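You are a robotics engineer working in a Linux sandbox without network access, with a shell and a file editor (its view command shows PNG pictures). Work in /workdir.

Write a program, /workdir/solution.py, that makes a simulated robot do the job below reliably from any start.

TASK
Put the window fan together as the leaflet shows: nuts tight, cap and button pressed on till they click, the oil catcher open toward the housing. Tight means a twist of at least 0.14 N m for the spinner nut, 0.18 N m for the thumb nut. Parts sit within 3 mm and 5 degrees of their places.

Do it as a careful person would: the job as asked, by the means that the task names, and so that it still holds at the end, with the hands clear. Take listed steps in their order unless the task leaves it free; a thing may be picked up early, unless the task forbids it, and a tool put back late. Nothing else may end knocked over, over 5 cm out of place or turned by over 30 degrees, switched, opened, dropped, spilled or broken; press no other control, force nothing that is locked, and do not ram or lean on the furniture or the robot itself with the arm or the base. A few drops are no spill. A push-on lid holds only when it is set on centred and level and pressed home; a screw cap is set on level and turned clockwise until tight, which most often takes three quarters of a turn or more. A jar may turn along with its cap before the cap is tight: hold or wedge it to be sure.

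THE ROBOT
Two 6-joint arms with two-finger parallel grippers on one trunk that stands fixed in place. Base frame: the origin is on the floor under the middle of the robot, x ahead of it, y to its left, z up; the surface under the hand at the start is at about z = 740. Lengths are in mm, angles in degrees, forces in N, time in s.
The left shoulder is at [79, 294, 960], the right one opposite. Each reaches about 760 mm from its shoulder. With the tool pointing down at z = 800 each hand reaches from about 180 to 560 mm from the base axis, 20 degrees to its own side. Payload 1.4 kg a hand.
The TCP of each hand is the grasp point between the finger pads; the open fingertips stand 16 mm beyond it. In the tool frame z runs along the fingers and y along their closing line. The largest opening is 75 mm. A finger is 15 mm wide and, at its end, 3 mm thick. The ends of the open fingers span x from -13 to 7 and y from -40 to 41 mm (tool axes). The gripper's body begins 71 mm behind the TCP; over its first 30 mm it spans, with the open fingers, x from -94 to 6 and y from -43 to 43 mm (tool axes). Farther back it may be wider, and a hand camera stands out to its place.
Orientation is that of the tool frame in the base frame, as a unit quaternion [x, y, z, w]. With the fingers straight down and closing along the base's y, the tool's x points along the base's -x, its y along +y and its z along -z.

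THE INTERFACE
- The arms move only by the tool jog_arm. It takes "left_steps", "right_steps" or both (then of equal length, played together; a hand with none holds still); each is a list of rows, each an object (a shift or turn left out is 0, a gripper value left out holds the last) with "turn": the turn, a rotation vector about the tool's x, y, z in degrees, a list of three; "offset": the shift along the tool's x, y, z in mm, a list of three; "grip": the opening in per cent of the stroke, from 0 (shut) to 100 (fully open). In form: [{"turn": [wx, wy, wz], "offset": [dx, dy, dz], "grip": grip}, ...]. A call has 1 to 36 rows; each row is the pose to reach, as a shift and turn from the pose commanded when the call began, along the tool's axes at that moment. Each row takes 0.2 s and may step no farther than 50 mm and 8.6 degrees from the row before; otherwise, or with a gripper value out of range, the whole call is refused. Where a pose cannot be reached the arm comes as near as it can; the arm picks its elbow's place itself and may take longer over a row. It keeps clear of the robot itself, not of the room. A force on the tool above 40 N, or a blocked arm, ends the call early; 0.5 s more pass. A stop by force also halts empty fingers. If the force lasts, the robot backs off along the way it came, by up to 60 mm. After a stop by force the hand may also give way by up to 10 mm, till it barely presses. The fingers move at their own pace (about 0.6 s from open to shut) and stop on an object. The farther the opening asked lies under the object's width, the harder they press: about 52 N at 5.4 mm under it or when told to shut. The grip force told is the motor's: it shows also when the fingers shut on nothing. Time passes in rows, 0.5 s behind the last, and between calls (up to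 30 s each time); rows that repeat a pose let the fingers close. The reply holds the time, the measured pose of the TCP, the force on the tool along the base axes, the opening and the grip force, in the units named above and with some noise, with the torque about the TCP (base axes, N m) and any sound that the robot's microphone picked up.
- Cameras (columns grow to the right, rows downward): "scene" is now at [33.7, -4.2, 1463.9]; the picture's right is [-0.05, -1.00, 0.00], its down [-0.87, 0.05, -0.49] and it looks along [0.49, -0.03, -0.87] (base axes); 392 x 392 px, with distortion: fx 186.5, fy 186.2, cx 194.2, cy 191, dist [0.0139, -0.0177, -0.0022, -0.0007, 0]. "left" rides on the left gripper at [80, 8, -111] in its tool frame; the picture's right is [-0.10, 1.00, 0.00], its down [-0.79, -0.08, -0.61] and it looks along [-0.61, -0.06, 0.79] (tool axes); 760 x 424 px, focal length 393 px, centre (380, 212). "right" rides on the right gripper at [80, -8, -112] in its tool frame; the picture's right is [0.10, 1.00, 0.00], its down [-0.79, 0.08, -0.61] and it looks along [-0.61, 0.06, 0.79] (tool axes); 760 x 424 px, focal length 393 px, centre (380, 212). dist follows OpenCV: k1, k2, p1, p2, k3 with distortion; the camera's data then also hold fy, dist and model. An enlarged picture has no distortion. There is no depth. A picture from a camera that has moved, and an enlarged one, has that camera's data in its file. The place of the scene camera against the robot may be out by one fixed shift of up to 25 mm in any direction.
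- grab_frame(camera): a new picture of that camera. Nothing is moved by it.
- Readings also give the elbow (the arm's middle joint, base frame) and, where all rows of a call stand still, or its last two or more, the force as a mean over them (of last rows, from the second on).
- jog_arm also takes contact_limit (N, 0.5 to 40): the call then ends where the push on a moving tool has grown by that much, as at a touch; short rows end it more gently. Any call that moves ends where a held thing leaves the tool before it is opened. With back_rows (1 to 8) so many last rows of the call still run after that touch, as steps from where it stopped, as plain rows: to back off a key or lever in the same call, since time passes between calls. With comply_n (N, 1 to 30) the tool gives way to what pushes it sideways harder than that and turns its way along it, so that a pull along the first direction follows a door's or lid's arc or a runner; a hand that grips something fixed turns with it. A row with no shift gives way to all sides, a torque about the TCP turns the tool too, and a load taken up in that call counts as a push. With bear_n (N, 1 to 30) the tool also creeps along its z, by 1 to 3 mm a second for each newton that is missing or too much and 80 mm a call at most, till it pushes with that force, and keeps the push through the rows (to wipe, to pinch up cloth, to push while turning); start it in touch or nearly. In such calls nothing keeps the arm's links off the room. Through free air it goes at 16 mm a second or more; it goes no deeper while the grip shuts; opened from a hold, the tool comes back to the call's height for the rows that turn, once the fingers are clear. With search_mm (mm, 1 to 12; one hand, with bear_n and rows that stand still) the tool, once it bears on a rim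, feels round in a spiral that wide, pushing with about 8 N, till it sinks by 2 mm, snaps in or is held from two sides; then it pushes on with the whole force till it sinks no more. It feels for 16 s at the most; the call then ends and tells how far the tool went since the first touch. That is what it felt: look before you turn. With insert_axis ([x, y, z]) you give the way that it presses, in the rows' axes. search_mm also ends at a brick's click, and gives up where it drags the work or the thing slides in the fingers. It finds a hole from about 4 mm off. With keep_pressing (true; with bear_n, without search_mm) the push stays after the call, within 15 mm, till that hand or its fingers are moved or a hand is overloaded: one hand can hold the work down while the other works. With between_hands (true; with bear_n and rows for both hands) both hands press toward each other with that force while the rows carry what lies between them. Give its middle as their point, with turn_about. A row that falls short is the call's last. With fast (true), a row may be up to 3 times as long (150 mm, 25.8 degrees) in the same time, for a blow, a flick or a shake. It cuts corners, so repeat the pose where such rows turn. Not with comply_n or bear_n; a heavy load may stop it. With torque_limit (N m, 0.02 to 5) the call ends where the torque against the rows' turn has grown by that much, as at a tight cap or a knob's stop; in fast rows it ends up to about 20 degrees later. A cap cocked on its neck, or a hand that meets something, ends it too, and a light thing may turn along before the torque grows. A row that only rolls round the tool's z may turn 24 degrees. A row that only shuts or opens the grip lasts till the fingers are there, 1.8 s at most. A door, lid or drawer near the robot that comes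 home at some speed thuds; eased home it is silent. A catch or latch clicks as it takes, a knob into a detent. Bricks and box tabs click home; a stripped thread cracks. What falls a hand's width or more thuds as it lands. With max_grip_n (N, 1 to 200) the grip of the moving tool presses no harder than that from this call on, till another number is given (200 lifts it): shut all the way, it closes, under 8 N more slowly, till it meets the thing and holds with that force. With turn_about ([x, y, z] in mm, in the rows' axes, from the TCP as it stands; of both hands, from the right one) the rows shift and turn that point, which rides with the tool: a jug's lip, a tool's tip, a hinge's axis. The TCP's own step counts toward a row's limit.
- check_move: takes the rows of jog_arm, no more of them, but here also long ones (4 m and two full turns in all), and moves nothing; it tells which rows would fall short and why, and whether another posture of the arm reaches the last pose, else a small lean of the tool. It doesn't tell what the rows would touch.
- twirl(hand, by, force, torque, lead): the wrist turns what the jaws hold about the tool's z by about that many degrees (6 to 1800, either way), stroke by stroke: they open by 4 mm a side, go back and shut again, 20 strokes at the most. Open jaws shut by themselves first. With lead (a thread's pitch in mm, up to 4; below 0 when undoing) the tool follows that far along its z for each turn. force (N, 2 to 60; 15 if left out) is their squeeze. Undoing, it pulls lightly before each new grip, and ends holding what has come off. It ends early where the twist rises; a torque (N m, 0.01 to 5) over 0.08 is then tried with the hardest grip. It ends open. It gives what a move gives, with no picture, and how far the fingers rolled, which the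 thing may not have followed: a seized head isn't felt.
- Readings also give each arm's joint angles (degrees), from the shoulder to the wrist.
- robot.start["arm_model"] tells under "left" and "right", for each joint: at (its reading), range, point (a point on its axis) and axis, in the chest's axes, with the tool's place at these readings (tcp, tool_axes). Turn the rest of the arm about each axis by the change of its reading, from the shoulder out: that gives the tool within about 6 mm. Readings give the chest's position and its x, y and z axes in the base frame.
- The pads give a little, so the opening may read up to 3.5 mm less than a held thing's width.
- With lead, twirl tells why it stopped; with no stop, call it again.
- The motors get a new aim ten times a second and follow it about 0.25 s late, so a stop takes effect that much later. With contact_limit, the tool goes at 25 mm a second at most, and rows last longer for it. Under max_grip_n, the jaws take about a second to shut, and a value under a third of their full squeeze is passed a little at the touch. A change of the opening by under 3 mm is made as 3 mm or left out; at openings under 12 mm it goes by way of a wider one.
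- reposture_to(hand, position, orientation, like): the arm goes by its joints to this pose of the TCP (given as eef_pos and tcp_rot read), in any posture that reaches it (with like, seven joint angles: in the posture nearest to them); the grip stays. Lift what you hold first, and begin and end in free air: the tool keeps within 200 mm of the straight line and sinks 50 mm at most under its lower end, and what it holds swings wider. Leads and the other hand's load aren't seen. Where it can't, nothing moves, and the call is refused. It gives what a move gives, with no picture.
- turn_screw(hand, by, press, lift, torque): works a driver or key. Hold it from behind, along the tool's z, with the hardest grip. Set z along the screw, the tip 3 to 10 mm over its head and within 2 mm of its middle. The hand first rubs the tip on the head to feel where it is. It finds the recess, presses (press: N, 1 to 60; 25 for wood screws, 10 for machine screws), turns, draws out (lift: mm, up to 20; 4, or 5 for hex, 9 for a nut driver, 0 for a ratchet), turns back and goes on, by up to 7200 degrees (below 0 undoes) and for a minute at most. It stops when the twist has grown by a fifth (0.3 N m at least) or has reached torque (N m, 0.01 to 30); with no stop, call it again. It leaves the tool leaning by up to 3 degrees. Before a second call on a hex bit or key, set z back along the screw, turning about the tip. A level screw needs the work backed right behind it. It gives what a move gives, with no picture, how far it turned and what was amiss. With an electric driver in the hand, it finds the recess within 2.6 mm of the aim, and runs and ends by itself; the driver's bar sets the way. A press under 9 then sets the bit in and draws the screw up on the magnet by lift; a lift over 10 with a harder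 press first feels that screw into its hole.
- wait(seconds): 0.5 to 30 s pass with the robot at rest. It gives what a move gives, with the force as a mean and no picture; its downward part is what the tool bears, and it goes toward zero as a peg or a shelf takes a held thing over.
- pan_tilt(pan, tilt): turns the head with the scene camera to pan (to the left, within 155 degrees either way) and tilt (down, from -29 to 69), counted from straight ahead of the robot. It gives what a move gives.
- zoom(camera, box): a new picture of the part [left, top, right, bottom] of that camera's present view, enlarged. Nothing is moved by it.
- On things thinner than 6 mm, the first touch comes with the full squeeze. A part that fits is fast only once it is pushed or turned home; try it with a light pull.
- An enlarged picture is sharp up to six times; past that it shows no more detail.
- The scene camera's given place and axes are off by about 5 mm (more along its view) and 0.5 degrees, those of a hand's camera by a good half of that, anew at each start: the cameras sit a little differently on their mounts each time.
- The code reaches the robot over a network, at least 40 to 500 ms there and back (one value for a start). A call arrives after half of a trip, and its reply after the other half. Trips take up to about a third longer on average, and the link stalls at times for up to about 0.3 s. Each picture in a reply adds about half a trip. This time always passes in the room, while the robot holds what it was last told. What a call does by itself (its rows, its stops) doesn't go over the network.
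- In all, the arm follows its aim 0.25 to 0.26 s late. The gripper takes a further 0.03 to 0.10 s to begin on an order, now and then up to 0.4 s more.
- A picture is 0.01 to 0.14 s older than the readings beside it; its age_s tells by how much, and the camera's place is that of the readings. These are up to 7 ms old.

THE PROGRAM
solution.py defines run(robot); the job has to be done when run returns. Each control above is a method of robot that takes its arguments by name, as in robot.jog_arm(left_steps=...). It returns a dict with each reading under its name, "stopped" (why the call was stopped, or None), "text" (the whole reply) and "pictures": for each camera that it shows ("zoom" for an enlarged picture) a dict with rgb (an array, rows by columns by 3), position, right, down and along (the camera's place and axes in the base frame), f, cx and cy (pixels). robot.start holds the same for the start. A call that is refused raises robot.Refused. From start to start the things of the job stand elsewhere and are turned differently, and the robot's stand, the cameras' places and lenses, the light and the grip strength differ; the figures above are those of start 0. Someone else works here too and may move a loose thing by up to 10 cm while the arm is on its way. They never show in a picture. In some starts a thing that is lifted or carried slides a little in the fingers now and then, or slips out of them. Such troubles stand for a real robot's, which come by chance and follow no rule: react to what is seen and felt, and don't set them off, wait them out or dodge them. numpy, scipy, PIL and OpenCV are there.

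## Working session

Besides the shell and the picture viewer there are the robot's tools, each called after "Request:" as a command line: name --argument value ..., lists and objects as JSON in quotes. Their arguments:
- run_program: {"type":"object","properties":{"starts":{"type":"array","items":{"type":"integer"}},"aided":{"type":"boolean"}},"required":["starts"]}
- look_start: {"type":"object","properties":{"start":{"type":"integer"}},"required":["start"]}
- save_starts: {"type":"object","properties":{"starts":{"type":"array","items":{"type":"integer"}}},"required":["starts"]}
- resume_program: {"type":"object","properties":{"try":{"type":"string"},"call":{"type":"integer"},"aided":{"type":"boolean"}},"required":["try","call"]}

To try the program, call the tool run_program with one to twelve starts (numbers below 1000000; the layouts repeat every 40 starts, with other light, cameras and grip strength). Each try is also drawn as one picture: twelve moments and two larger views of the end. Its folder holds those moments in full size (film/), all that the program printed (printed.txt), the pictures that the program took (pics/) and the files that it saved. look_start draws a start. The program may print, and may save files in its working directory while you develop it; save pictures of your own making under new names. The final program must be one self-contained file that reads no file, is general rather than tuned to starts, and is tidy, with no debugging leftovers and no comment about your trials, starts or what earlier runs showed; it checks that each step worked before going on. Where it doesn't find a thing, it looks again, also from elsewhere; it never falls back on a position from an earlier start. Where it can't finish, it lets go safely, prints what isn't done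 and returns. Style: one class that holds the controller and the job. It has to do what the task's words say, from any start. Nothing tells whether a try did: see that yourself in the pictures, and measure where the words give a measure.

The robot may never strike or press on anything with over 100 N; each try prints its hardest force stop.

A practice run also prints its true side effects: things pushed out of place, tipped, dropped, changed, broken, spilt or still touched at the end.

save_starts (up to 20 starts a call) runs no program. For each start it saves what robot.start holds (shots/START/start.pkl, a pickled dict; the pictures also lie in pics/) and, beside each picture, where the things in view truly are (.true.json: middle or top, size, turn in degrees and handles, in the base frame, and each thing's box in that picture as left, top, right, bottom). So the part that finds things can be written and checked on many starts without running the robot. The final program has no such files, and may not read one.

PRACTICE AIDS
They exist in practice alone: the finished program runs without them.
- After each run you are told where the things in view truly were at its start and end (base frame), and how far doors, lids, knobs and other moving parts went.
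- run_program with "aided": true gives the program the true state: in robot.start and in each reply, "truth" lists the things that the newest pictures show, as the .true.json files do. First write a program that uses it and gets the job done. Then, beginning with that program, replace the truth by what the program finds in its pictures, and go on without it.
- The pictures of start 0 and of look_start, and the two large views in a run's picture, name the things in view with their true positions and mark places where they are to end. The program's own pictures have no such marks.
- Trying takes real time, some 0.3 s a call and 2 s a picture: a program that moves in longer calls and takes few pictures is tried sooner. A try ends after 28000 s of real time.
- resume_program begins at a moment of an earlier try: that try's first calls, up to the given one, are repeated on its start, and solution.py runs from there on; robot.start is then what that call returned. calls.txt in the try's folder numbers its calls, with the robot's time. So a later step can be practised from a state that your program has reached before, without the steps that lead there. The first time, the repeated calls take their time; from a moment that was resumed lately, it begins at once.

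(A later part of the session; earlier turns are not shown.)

```bash
cd /workdir && ls && wc -l src/*.py
```

```text
__pycache__
dev
old
pics
runs
shots
solution.py
src
start0
tmp
tools
   183 src/a_geo.py
   157 src/b_shape.py
   191 src/c_things.py
   264 src/d_vision.py
   226 src/e_arm.py
   404 src/f_look.py
   109 src/g_plan.py
   380 src/h_work.py
   100 src/i_job.py
  2014 total
```

```bash
cd /workdir && cat src/f_look.py
```

```text
    # ------------------------------------------------------------ looking

    def zoom(self, name, whole, point, radius):
        """An enlarged picture of what lies within `radius` of a point; `whole` tells how that camera sees."""
        half = whole.size / whole.size[1] * np.clip(radius * pixels_per_mm(whole, point), whole.size[1] / 12, whole.size[1] / 2)
        if half[1] > 0.45 * whole.size[1]:
            return self.call("grab_frame", camera=name)["pictures"][name]
        middle = np.clip(project(whole, point), half, whole.size - half)
        return self.call("zoom", camera=name, box=np.r_[middle - half, middle + half].tolist())["pictures"]["zoom"]

    def scene_view(self, point, radius):
        view, whole = new_view(self.zoom("scene", self.overview, point, radius), self.scene), self.overview
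        pixels = grid(*(range(5, size - 5, 6) for size in view.size))[None]
        gain = (sample(cv2.blur(view.rgb, (5, 5)), pixels) + 1) / (sample(whole.rgb, (pixels - view.centre) * whole.f / view.f + whole.centre) + 1)
        view.table = whole.table * np.median(gain[0], 0)
        return view

    def hand_view(self, arm, point=UP, radius=1e4):
        camera = Record(pose=arm.tool @ true_mount(arm.hand, arm.errors))
        return new_view(self.zoom(arm.hand, new_view(self.robot.start["pictures"][arm.hand], camera), point, radius), camera)

    def screens(self, *without):
        """All that may hide an edge."""
        grippers = [Record(shape=gripper_shape(round(arm.held.width if arm.held else arm.opening)), pose=arm.tool) for arm in self.arms]
        return grippers + self.obstacles(*without, *self.fixtures, *self.boards)

    def fan(self, without):
        """The housing and the parts that are on it."""
        return self.obstacles(without, *self.boards, *self.fixtures, *(part for part in self.parts if not part.placed))

    def levels(self, part, point, radius):
        """The heights of the surfaces all round a point."""
        heights = np.arange(TABLE + 130, TABLE - 1, -1.0)
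        probes = circle(radius, 0, 12) + point * (1, 1, 0)
        gaps = clearance(shifts((probes[:, None] + heights[:, None] * UP).reshape(-1, 3)), np.zeros((1, 4)), self.boards + self.fan(part))
        return heights[(gaps.reshape(len(probes), -1) < 0.5).argmax(1)]

    def rests(self, part, point, eye):
        """The poses in which a part may lie where a point is seen from the eye, each with how far it may lean."""
        flat = {level for level in {*self.levels(part, point, part.radius + 30), *self.levels(part, point, 3)}
                if level in self.levels(part, at_height(eye, point, level + part.middle[2]), 5)} or {TABLE}
        for boss in (carry(board.pose, WASHER_REST) for board in self.boards if part.name == "red washer"):
            flat = {boss[2]} if np.linalg.norm(at_height(eye, point, boss[2]) - boss) < 15 else flat
        ground = self.levels(part, point, part.radius + 6)
        downhill = -unit((ground == BOARD_TOP) @ circle(1, 0, 12))
        for lying, lean in rest_turns(part):
            leaning = 0.01 < abs(lying[2, 2]) < 0.999
            if leaning and (TABLE not in ground or unit(lying[:2, 2]) @ downhill[:2] < 0.6):
                continue
            for level in {TABLE} if leaning else flat:
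                middle = at_height(eye, point, level - carry(lying, part.body - part.middle)[:, 2].min())
                yield pose(middle) @ lying @ pose(-part.middle), lean

    def locate(self, view, part, rests, reach, tries):
        """Tries some poses of a part, shifted by up to `reach`, on a view; gives the best guess."""
        screens, moves, guesses = self.screens(part), flat_moves(reach, reach / 6), []
        for T, lean in rests:
            move, score = best_move(view, Record(shape=part.shape, pose=T), moves, reach / 8, screens)
            spread = (reach, reach, 0.01 if part is self.housing else 1.5, lean, lean, 10)
            guesses.append((score, guess(part.shape, move @ T, spread, pose(carry(move @ T, part.middle)))))
        ranked = [option for _, option in sorted(guesses, key=lambda g: -g[0])]
        leans = [round(option.pose[2, 2], 3) for option in ranked]
        guesses = [option for k, option in enumerate(ranked) if k < tries or leans.index(leans[k]) == k]
        for option in guesses:
            fit([view], [option], np.array([5, 3, 2, 1.3, 1.1]) * (1.5 if part.band else 1), screens)
            if not part.band:
                outside = clearance(option.pose[None], np.pad(part.middle + part.face, ((0, 0), (0, 1))), self.fan(part))[0] > -4
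                option.match *= outside * min(1.0, option.seen / (0.65 * traced(view, option)[3].sum() + 1))
        guesses.sort(key=lambda g: -max(g.support, 1) * g.match * (1.0 if g.pose[2, 2] > 0.99 else 0.9))
        if view.size[0] > 400: D("  options", *[f"{angle(g.pose[:3, 2], UP):.0f}/{heading(g.pose[:3, 2]):.0f}:{g.support:.0f},{g.match:.2f}" for g in guesses[:3]], level=2)  #D
        return guesses[0]

    def survey(self):
        """Seeks the housing and the loose parts with the scene camera. What isn't found is left without a pose."""
        wanted = [part for part in self.parts if not part.placed]
        self.park()
        self.overview = new_view(self.call("grab_frame", camera="scene")["pictures"]["scene"], self.scene)
        bare = project(self.overview, grid(range(220, 330, 10), range(-450, 450, 10), (TABLE,)))
        self.overview.table = np.median(sample(self.overview.rgb, bare[None])[0], 0)
        tiles = [self.scene_view(np.r_[xy, BOARD_TOP], 0.272 * carry(inverse(self.scene.pose), np.r_[xy, BOARD_TOP])[2]) for xy in TILES]
        self.chart = table_chart(tiles)
        for part in wanted:
            self.forget(part)
        if self.housing.pose is None or not self.watch_housing():
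            self.find_housing(tiles)
        if not self.boards:
            self.calibrate_scene()
            self.chart = table_chart(tiles)
        for part in sorted(wanted, key=lambda p: -p.radius):
            self.find(part, tiles, self.chart)

    @staticmethod
    def forget(part, doubt=False):
        """Drops a part's pose; with `doubt`, what is seen there is less likely to be taken for the part again."""
        if part.pose is not None:
            part.last, part.pose, part.sure = part.pose @ pose(part.middle), None, False
            part.doubts += [part.last[:3, 3]] * doubt

    def odds(self, part, point):
        """How likely a part is to lie at a point, whatever shows there."""
        ahead, aside, _ = carry(inverse(self.fixtures[-1].pose), point) if self.boards else UP
        stayed = part.last is not None and np.linalg.norm(point - part.last[:3, 3]) < 15
        doubts = sum(np.linalg.norm(point - doubt) < 30 for doubt in part.doubts) + (ahead > 165 or abs(aside) > 480 or point[0] < 200)
        return (1.5 if stayed else 1.0) * 0.3 ** doubts

    def right_way_round(self, part, T):
        """Which side of a square part is its top: the upper one or, if it has toppled off a board, the outer one."""
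        if part.last is not None:
            return like(part, T, part.last)
        places = [carry(inverse(board.home), T[:3, 3])[:2] for board in self.boards]
        outward = min((place - place.clip(-BOARD_HALF, BOARD_HALF) for place in places), key=np.linalg.norm)
        return max((T @ turn(z=a) for a in range(0, 360, 90)), key=lambda option: -option[:3, 1] @ np.r_[unit(outward), 3])

    def find(self, part, tiles, chart):
        """Seeks a part on some views and the chart made of them."""
        taken, best, T = covered(chart, self.obstacles(*self.boards, self.fixtures[0])), 0.0, None
        spots = list(likely_spots(chart, part, taken, 2 if part.band else 4))
        if part.last is not None:
            last = at_height(chart.eye, part.last[:3, 3], CHART_CORNER[2])
            spots = [last, *(spot for spot in spots if np.linalg.norm(spot - last) > 0.4 * min(part.radius, 30))]
        for spot in spots:
            view = max(tiles, key=lambda tile: margin(tile, project(tile, spot)))
            found = self.locate(view, part, self.rests(part, spot, chart.eye), 15 if part.band else part.radius / 2, 3)
            face = carry(found.pose, part.middle + part.face)
            cells = chart_cells(chart, face).clip(0, np.subtract(CHART_SIZE, 1))
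            colour = (likeness(hues(view, project(view, face)[None])[0], part.colour) * (1 - 0.7 * taken[tuple(cells.T)])).mean()
            score = colour * found.match ** 2
            D("  spot", part.name, spot[:2], "match", found.match, "colour", colour, level=2)  #D
            if score > 0.1 and score * self.odds(part, face.mean(0)) > max(best, 0.04):
                best, T = score * self.odds(part, face.mean(0)), found.pose
        part.pose = self.right_way_round(part, T) if best and part.turns == 4 else T
        D("found", part.name, best, WHERE(part), level=2 - (best < 0.2))  #D

    def find_housing(self, tiles):
        self.set_housing(None)
        self.find(self.housing, tiles, self.chart)
        require(self.housing.pose is not None, "the housing isn't to be seen")
        view, housing = self.seek_flat(self.housing, 160, 10)
        if not self.boards:
            fit([view], [housing], (6, 4, 2), cameras=[self.scene])
        options = [guess(housing.shape, housing.pose @ turn(z=a), ON_TABLE) for a in range(0, 360, 90)]
        for option in options:
            fit([view], [option], (3, 2))
        self.set_housing(max(options, key=lambda g: g.support).pose)

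    def views_of(self, arm, target, distances):
        """Tool poses in free air from which a hand's camera looks at a point, and the joint angles for them."""
        mount, bearing, tools = true_mount(arm.hand, arm.errors), heading(target - arm_base(arm.hand)), []
        for yaw, tilt, lean, distance in grid(range(-90, 91, 30), (-20, 0, 20, 35), (-20, 0, 20), distances):
            T = tool_down(bearing + yaw, tilt) @ turn(x=lean)
            tools.append(pose(target - carry(T @ mount, distance * unit((0, -0.2, 1)))) @ T)
        tools = np.array(tools)
        joints, spare = self.reach(arm, tools)
        free = (spare > 14) & (joints[:, 2] > 42) & (clearance(tools, gripper_balls(STROKE), self.obstacles(), 40) > 38)
        return tools[free], joints[free]

    def look_at(self, part, distances):
        """Takes a hand's camera to where it has a free, slanting view of a part's face; gives that arm."""
        middle, options = carry(part.pose, part.middle), []
        for arm in self.arms:
            tools, joints = self.views_of(arm, middle, distances)
            sights = middle - (tools @ true_mount(arm.hand, arm.errors))[:, :3, 3]
            costs = (8 * self.hidden_share(arm, part, tools) + 6 * np.abs(np.abs(unit(sights) @ part.pose[:3, 2]) - 0.75)
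                     + np.linalg.norm(sights, axis=1) / 100 + np.abs(joints[:, [0, 4, 5]]).sum(1) / 150)
            options += [(cost, arm, tool) for cost, tool in zip(costs, tools)]
        require(options, "no hand's camera gets a view of it")
        _, arm, tool = min(options, key=lambda option: option[0])
        D("look", arm.hand, _, self.reach(arm, tool)[0].round())  #D
        self.make_way(arm)
        self.travel(arm, tool, STROKE)
        return arm

    def search(self, part):
        """Seeks a part with the scene camera, then with the hands' cameras: where it last was and behind the housing."""
        self.survey()
        places = [self.housing.pose[:3, 3] + (150, aside, 0) for aside in (90, -90)]
        for place in places if part.last is None else [np.r_[part.last[:2, 3], BOARD_TOP], *places]:
            if part.pose is None:
                part.pose = pose(place)
                try:
                    view = self.hand_view(self.look_at(part, (300, 380)))
                finally:
                    part.pose = None
                bare = project(view, self.chart.points[likeness(self.chart.hues, TABLE_COLOUR) > 0.5][::50])
                view.table = np.median(sample(view.rgb, np.r_[bare[margin(view, bare) > 0], [view.centre]][None])[0], 0)
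                self.find(part, [view], table_chart([view]))
        if part.pose is None:
            part.doubts.clear()
            raise RuntimeError("it isn't to be seen")

    def inspect(self, arm, part):
        """Looks closely at a lying part with a hand's camera, and a little wider if it doesn't show."""
        middle = carry(part.pose, part.middle)
        sight = unit(middle - (arm.tool @ true_mount(arm.hand, arm.errors))[:3, 3])

        def telling(T):
            """The catcher's open side can't be told from its back at a glancing angle."""
            return part.turns != 4 or abs(T[:3, 2] @ sight) > 0.45

        for reach in (8, 24):
            view = self.hand_view(arm, middle, reach + (37 if part.name == "fan wheel" else 1.5 * part.radius + 6))
            if part.band:
                found = self.locate(view, part, [(move @ part.pose, 3.0) for move in flat_moves(reach, reach)], reach / 2, 9)
                found = lock_on_bars(view, found, self.screens(part))
            else:
                tipped = [(about(middle, turn(*tilt)) @ part.pose, 10.0) for tilt in circle(18, 0, 6)]
                rests = [rest for rest in (*tipped, *self.rests(part, middle, self.chart.eye)) if telling(rest[0])]
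                found = self.locate(view, part, [(part.pose, 3.0 if telling(part.pose) else 0.2), *rests], reach, 60)
            free = guess(part.shape, found.pose, (5, 5, 5, 10, 10, 10), pose(carry(found.pose, part.middle)))
            fit([view], [free], (3, 2, 2, 1.3, 1.1 * (1.5 if part.band else 1)), self.screens(part))
            D("  free", found.support, free.support, free.step.round(1), level=2)  #D
            found = free if free.support > 1.08 * found.support and telling(free.pose) else found
            if part.sure and not part.band:
                kept = guess(part.shape, part.pose, (4, 4, 1.5, 3, 3, 5), pose(middle))
                fit([view], [kept], (4, 2.5, 2, 1.3, 1.1), self.screens(part))
                found = kept if kept.match > found.match + 0.04 else found
            SHOW(view, [found], "inspect")  #D
            if part.shape.bars is not None and stripiness(view, part.shape, found.pose[None]) < 0.3:
                D("MISS", part.name, found.match)  #D
                continue
            if found.match > (0.82 if found.pose[2, 3] > TABLE + 90 and not part.band else 0.65):  # the guard is full of edges
                if part.turns == 4 and back_to_front(view, found.pose):
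                    found.pose = found.pose @ about(part.middle, turn(y=180))
                part.pose, part.sure = like(part, found.pose, part.pose), part.sure or telling(found.pose)
                D("inspect", part.name, found.match, WHERE(part))  #D
                return
            D("MISS", part.name, found.match)  #D
        self.forget(part, doubt=True)
        raise RuntimeError("it isn't where it was")

    @staticmethod
    def held_guesses(arm, tilts=()):
        """The held part as it is thought to sit, and slid or tilted in the fingers. A small one keeps its distance from the camera."""
        part, frame = arm.held, arm.tool @ pose(PAD_POINT) @ turn(y=-33)
        moves = [*shifts(on_axis(0, -3, -6, -9, 3)), *(frame @ turn(y=tilt) @ inverse(frame) for tilt in tilts)]
        return [guess(part.shape, move @ part.pose, (4, 0.7, 4 if part.band else 0.1, 2, 10, 2), frame) for move in moves]

    def measure_grasp(self, arm):
        """Sees how a part sits in the fingers; tells whether it is still there."""
        part, options = arm.held, self.held_guesses(arm, (0, -12, 12, -26, 26))
        view, screens = self.hand_view(arm, carry(part.pose, part.middle), 1.3 * part.radius + 10), self.screens(part)
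        slides = shifts(grid(range(-9, 10), (0,), range(-9, 10) if part.band else (0,)) @ options[0].frame[:3, :3].T)
        for option in options[-5:]:
            option.first = option.pose = best_move(view, option, slides, 0.7, screens)[0] @ option.pose
        found = likeliest(view, options, (4, 2.5, 1.5, 1, 0.7), screens)
        found = guess(part.shape, found.pose, (1, 0.7, 1, 2, 2, 2), found.frame)
        fit([view], [found], (0.6, 0.6), screens)
        SHOW(view, [found], "held")  #D
        D("held", part.name, found.match, to_six(inverse(found.frame) @ found.pose @ inverse(part.pose) @ found.frame), arm.opening)  #D
        if found.match > 0.5:
            backward = part.turns == 4 and back_to_front(view, found.pose)
            part.pose = found.pose @ about(part.middle, turn(y=180 * backward))
            arm.grasp = inverse(arm.tool) @ part.pose
            require(not backward, "it is held the wrong way round")
        return found.match > 0.5

    def sight_fan(self, arm, part, options):
        """Sees a part and the fan together. Gives the best of some guesses of the part, and its seat as this arm sees it or None."""
        middle, seat = carry(part.pose, part.middle), self.housing.pose @ part.seat
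        mouth = carry(seat, part.middle * (part.turns == 4)) + UP * part.engage
        views = [self.hand_view(arm)] + [self.hand_view(arm, (mouth + middle) / 2, part.radius + 24) for _ in range(not part.band)]
        option = likeliest(views[-1], options, (4, 2.5, 1.5, 1), self.screens(part))
        things = [self.housing, *(other for other in self.parts if other.placed and other.turns == 2 and other is not part)]
        screens, fits = self.screens(part, *things), []
        for move in (np.eye(4), best_move(views[0], things[-1], flat_moves(12, 1.5), 1.5, [*screens, option])[0]):
            guesses = [guess(thing.shape, move @ thing.pose, FAN_PLAY, pose(mouth)) for thing in things]
            fits.append([*guesses, guess(option.shape, option.pose, option.spread, option.frame)])
            fit(views, guesses, (5, 3), [*screens, option])
            fit(views, fits[-1], (2, 1.3, 1), screens)
        *guesses, found = max(fits, key=lambda guesses: sum(g.support for g in guesses) + 15 * (guesses is fits[0]))
        base = guesses[-1 if part.name == "guard cap" else 0]
        for k, view in enumerate(views): SHOW(view, [found, *guesses], f"seat{k}")  #D
        D(" seat", *[x for g, t in zip(guesses, things) for x in (t.name[-5:], g.match, int(g.seen), to_six(pose(-mouth) @ g.pose @ inverse(t.pose) @ pose(mouth))[[0, 1, 2, 5]].round(1))], "part", found.match, to_six(inverse(found.frame) @ found.pose @ inverse(part.pose) @ found.frame).round(1))  #D
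        base, thing = max(zip(guesses, things), key=lambda pair: pair[0].match + 0.25 * (pair[0] is base))
        if base.seen < 25:
            return found, seat
        return found, base.pose @ inverse(thing.pose) @ seat if base.match > 0.5 else None

    def seek_flat(self, thing, radius, reach):
        """Finds something that lies flat on the table within `reach` of where it is thought to be; gives view and guess."""
        view, screens = self.scene_view(carry(thing.pose, thing.middle), radius + reach), self.screens(thing)
        options = [Record(shape=thing.shape, pose=thing.pose @ turn(z=a)) for a in np.arange(-reach, reach + 1, 5) * 0.3]
        (move, _), option = max(((best_move(view, o, flat_moves(reach, 3), 2.5, screens), o) for o in options), key=lambda m: m[0][1])
        found = guess(thing.shape, move @ option.pose, ON_TABLE)
        fit([view], [found], (7, 5, 3, 2), screens)
        SHOW(view, [found], "flat")  #D
        return view, found

    def board_spots(self):
        """About where the board on either side of the housing lies."""
        wood = likeness(self.chart.hues, BOARD_COLOUR)
        size = tuple(int(2 * half / CHART_STEP) for half in BOARD_HALF[::-1])
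        score = 2 * cv2.blur(wood, size) - 1.2 * cv2.blur(wood, (size[0] + 20, size[1] + 20))
        for side in (1, -1):
            beside = np.abs(self.chart.points[..., 1] - self.housing.pose[1, 3] - 300 * side) < 130
            yield shift(*self.chart.points[beside][score[beside].argmax()][:2], TABLE)

    # ------------------------------------------------------------ calibrating

    def calibrate_scene(self):
        """Corrects the scene camera's height and lean by the housing and the boards, which lie flat on the table."""
        view, housing = self.seek_flat(self.housing, 160, 10)
        shape = add_box(new_shape(6.0), (*-BOARD_HALF, 0), (*BOARD_HALF, BOARD_TOP - TABLE), 1.0)
        views, boards = zip(*(self.seek_flat(Record(shape=shape, pose=T, middle=UP), 175, 45) for T in self.board_spots()))
        fit([view, *views], [housing, *boards], (6, 4, 3, 2), cameras=[self.scene])
        self.housing.pose, self.boards = housing.pose, [Record(shape=shape, pose=board.pose, home=board.pose, middle=UP) for board in boards]
        leaflet = add_solid(new_shape(), corners((BOARD_HALF[0] + 10, -225, 0), (BOARD_HALF[0] + 150, 225, 330)))
        self.fixtures.append(Record(shape=leaflet, pose=between(boards[0].pose, boards[1].pose, 0.5)))
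        D("scene", np.array([b.match for b in boards]), self.scene.step, housing.match, WHERE(self.housing, True))  #D

    def watch_housing(self, reach=10):
        """Finds the housing anew near where it was."""
        found = self.seek_flat(self.housing, 150, reach)[1]
        if found.match > 0.6:
            self.set_housing(found.pose)
        D("watch", found.match, WHERE(self.housing))  #D
        return found.match > 0.6

    def sees_housing(self, arm):
        """Whether a hand's camera shows the housing about where it is thought to be."""
        view, screens = self.hand_view(arm), self.screens(self.housing)
        move = best_move(view, self.housing, flat_moves(12, 2), 2, screens)[0]
        housing = guess(self.housing.shape, move @ self.housing.pose, (5, 5, 5, 1, 1, 1))
        fit([view], [housing], (8, 5, 3, 2), screens)
        D("sees", housing.match, to_six(inverse(self.housing.pose) @ housing.pose).round(1))  #D
        return housing.match > 0.55

    def set_housing(self, T):
        self.housing.pose = T
        for part in self.parts:
            if part.placed:
                part.pose = None if T is None else T @ part.seat

    def calibrate_mount(self, arm):
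        """Finds how the hand's camera sits by the outline of the open fingers."""
        arm.errors[12:] = 0
        view = self.hand_view(arm)
        view.camera = guess(None, view.camera.pose, ERROR_SPREAD[12:], view.camera.pose)
        fingers = guess(gripper_shape(STROKE, solid=False), arm.tool, [0.001] * 6)
        fit([view], [fingers], (9, 6, 4, 2, 1, 1), cameras=[view.camera])
        if fingers.match > 0.6:
            arm.errors[12:] = view.camera.step
        arm.mount = arm.errors[12:].copy(), np.array([0.6, 0.6, 0.6, 0.25, 0.25, 0.25] if fingers.match > 0.6 else ERROR_SPREAD[12:])
        D("mount", arm.hand, view.camera.step, fingers.match)  #D

    def viewpoint(self, arm, used):
        """A tool pose from which the hand's camera sees the housing, in a posture unlike those used; and that posture."""
        for farthest in (310, 380, 450):
            tools, joints = self.views_of(arm, carry(self.housing.pose, UP * HOUSING_TOP), range(240, farthest + 1, 70))
            if len(tools) > 12:
                break
        require(len(tools), "a hand's camera gets no view of the housing")
        apart = np.linalg.norm((joints[:, None] - (used or [joints.mean(0)])) / (1, 1, 1.5, 1, 0.7, 2), axis=2).min(1)
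        choice = apart.argmax() if used else apart.argmin()
        return tools[choice], joints[choice]

    def sight_housing(self, arm):
        """Notes where the hand's camera truly is, by its view of the housing."""
        view, screens = self.hand_view(arm), self.screens(self.housing)[:2]
        eye, span = view.camera.pose, np.linspace(-1, 1, 25) * (12 if len(arm.sightings) < 3 else 4)
        moves = np.array([eye @ turn(*angles) @ inverse(eye) for angles in grid(span, span, span[6:19:3])])
        options = [Record(shape=self.housing.shape, pose=pose(eye[:3, :3] @ offset) @ self.housing.pose)
                   for offset in 1.5 * span[-1] * np.r_[on_axis(0, -1, 1), circle(1, 0, 4)]]
        options = [guess(o.shape, best_move(view, o, moves, span[-1] / 4, screens)[0] @ o.pose, (15, 15, 15, 4, 4, 4)) for o in options]
        housing = likeliest(view, options, (12, 9, 6, 4, 2, 1.5), screens)
        SHOW(view, [housing], "cal")  #D
        D("  sight", arm.hand, arm.links, "match", housing.match, housing.seen, to_six(inverse(self.housing.pose) @ housing.pose), level=2)  #D
        if housing.match > 0.7:
            frame, noise = pose(housing.pose[:3, 3]), np.linalg.inv(housing.information) + np.diag(SIGHTING_NOISE ** 2)
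            arm.sightings.append(Record(bent=arm.links + sag(arm.hand, arm.links), seen=inverse(eye) @ frame,
                                        truly=self.housing.pose @ inverse(housing.pose) @ frame,
                                        weights=np.linalg.inv(np.linalg.cholesky(noise))))
            self.fit_errors(arm)

    def calibrate_arm(self, arm, count):
        """Looks at the housing from one posture after another, till the arm's errors are fitted to `count` sightings."""
        self.make_way(arm)
        before, used = (self.housing.pose, list(arm.sightings), arm.errors), [sighting.bent for sighting in arm.sightings]
        while len(arm.sightings) < count and len(used) < count + 3:
            tool, joints = self.viewpoint(arm, used)
            used.append(joints)
            self.travel(arm, tool, STROKE)
            self.sight_housing(arm)
        self.park()
        if not self.watch_housing() or np.linalg.norm((self.housing.pose - before[0])[:3, 3]) > 3:
            arm.sightings, arm.errors = before[1:]
            raise RuntimeError("the housing isn't where it was")
        require(len(arm.sightings) >= 4, "a hand's camera doesn't find the housing")

    def fit_errors(self, arm):
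        def misses(errors):
            mount, (fitted, spread) = true_mount(arm.hand, errors), arm.mount
            at_start = true_tool(arm.hand, arm.first, errors)[:3, 3] - arm_frames(arm.hand, arm.first)[-1][:3, 3]
            pads = inverse(mount)[:3, 3] - inverse(true_mount(arm.hand, np.r_[errors[:12], fitted]))[:3, 3]
            rows = [s.weights @ to_six(inverse(s.truly) @ true_tool(arm.hand, s.bent, errors) @ mount @ s.seen) for s in arm.sightings]
            rows = [row / (1 + row @ row / 40) ** 0.25 for row in rows]
            return np.concatenate([(errors - USUAL_ERRORS) / ERROR_SPREAD, at_start / 10, 2 * pads / spread[:3],
                                   (errors[15:] - fitted[3:]) / spread[3:], *rows])

        result = least_squares(misses, arm.errors, x_scale=ERROR_SPREAD, method="lm", max_nfev=120)
        arm.errors = result.x
        arm.tool = self.tool_at(arm, arm.links)
        D("  errors", arm.errors, "chi", np.sqrt((result.fun[27:] ** 2).mean()), level=2)  #D
```

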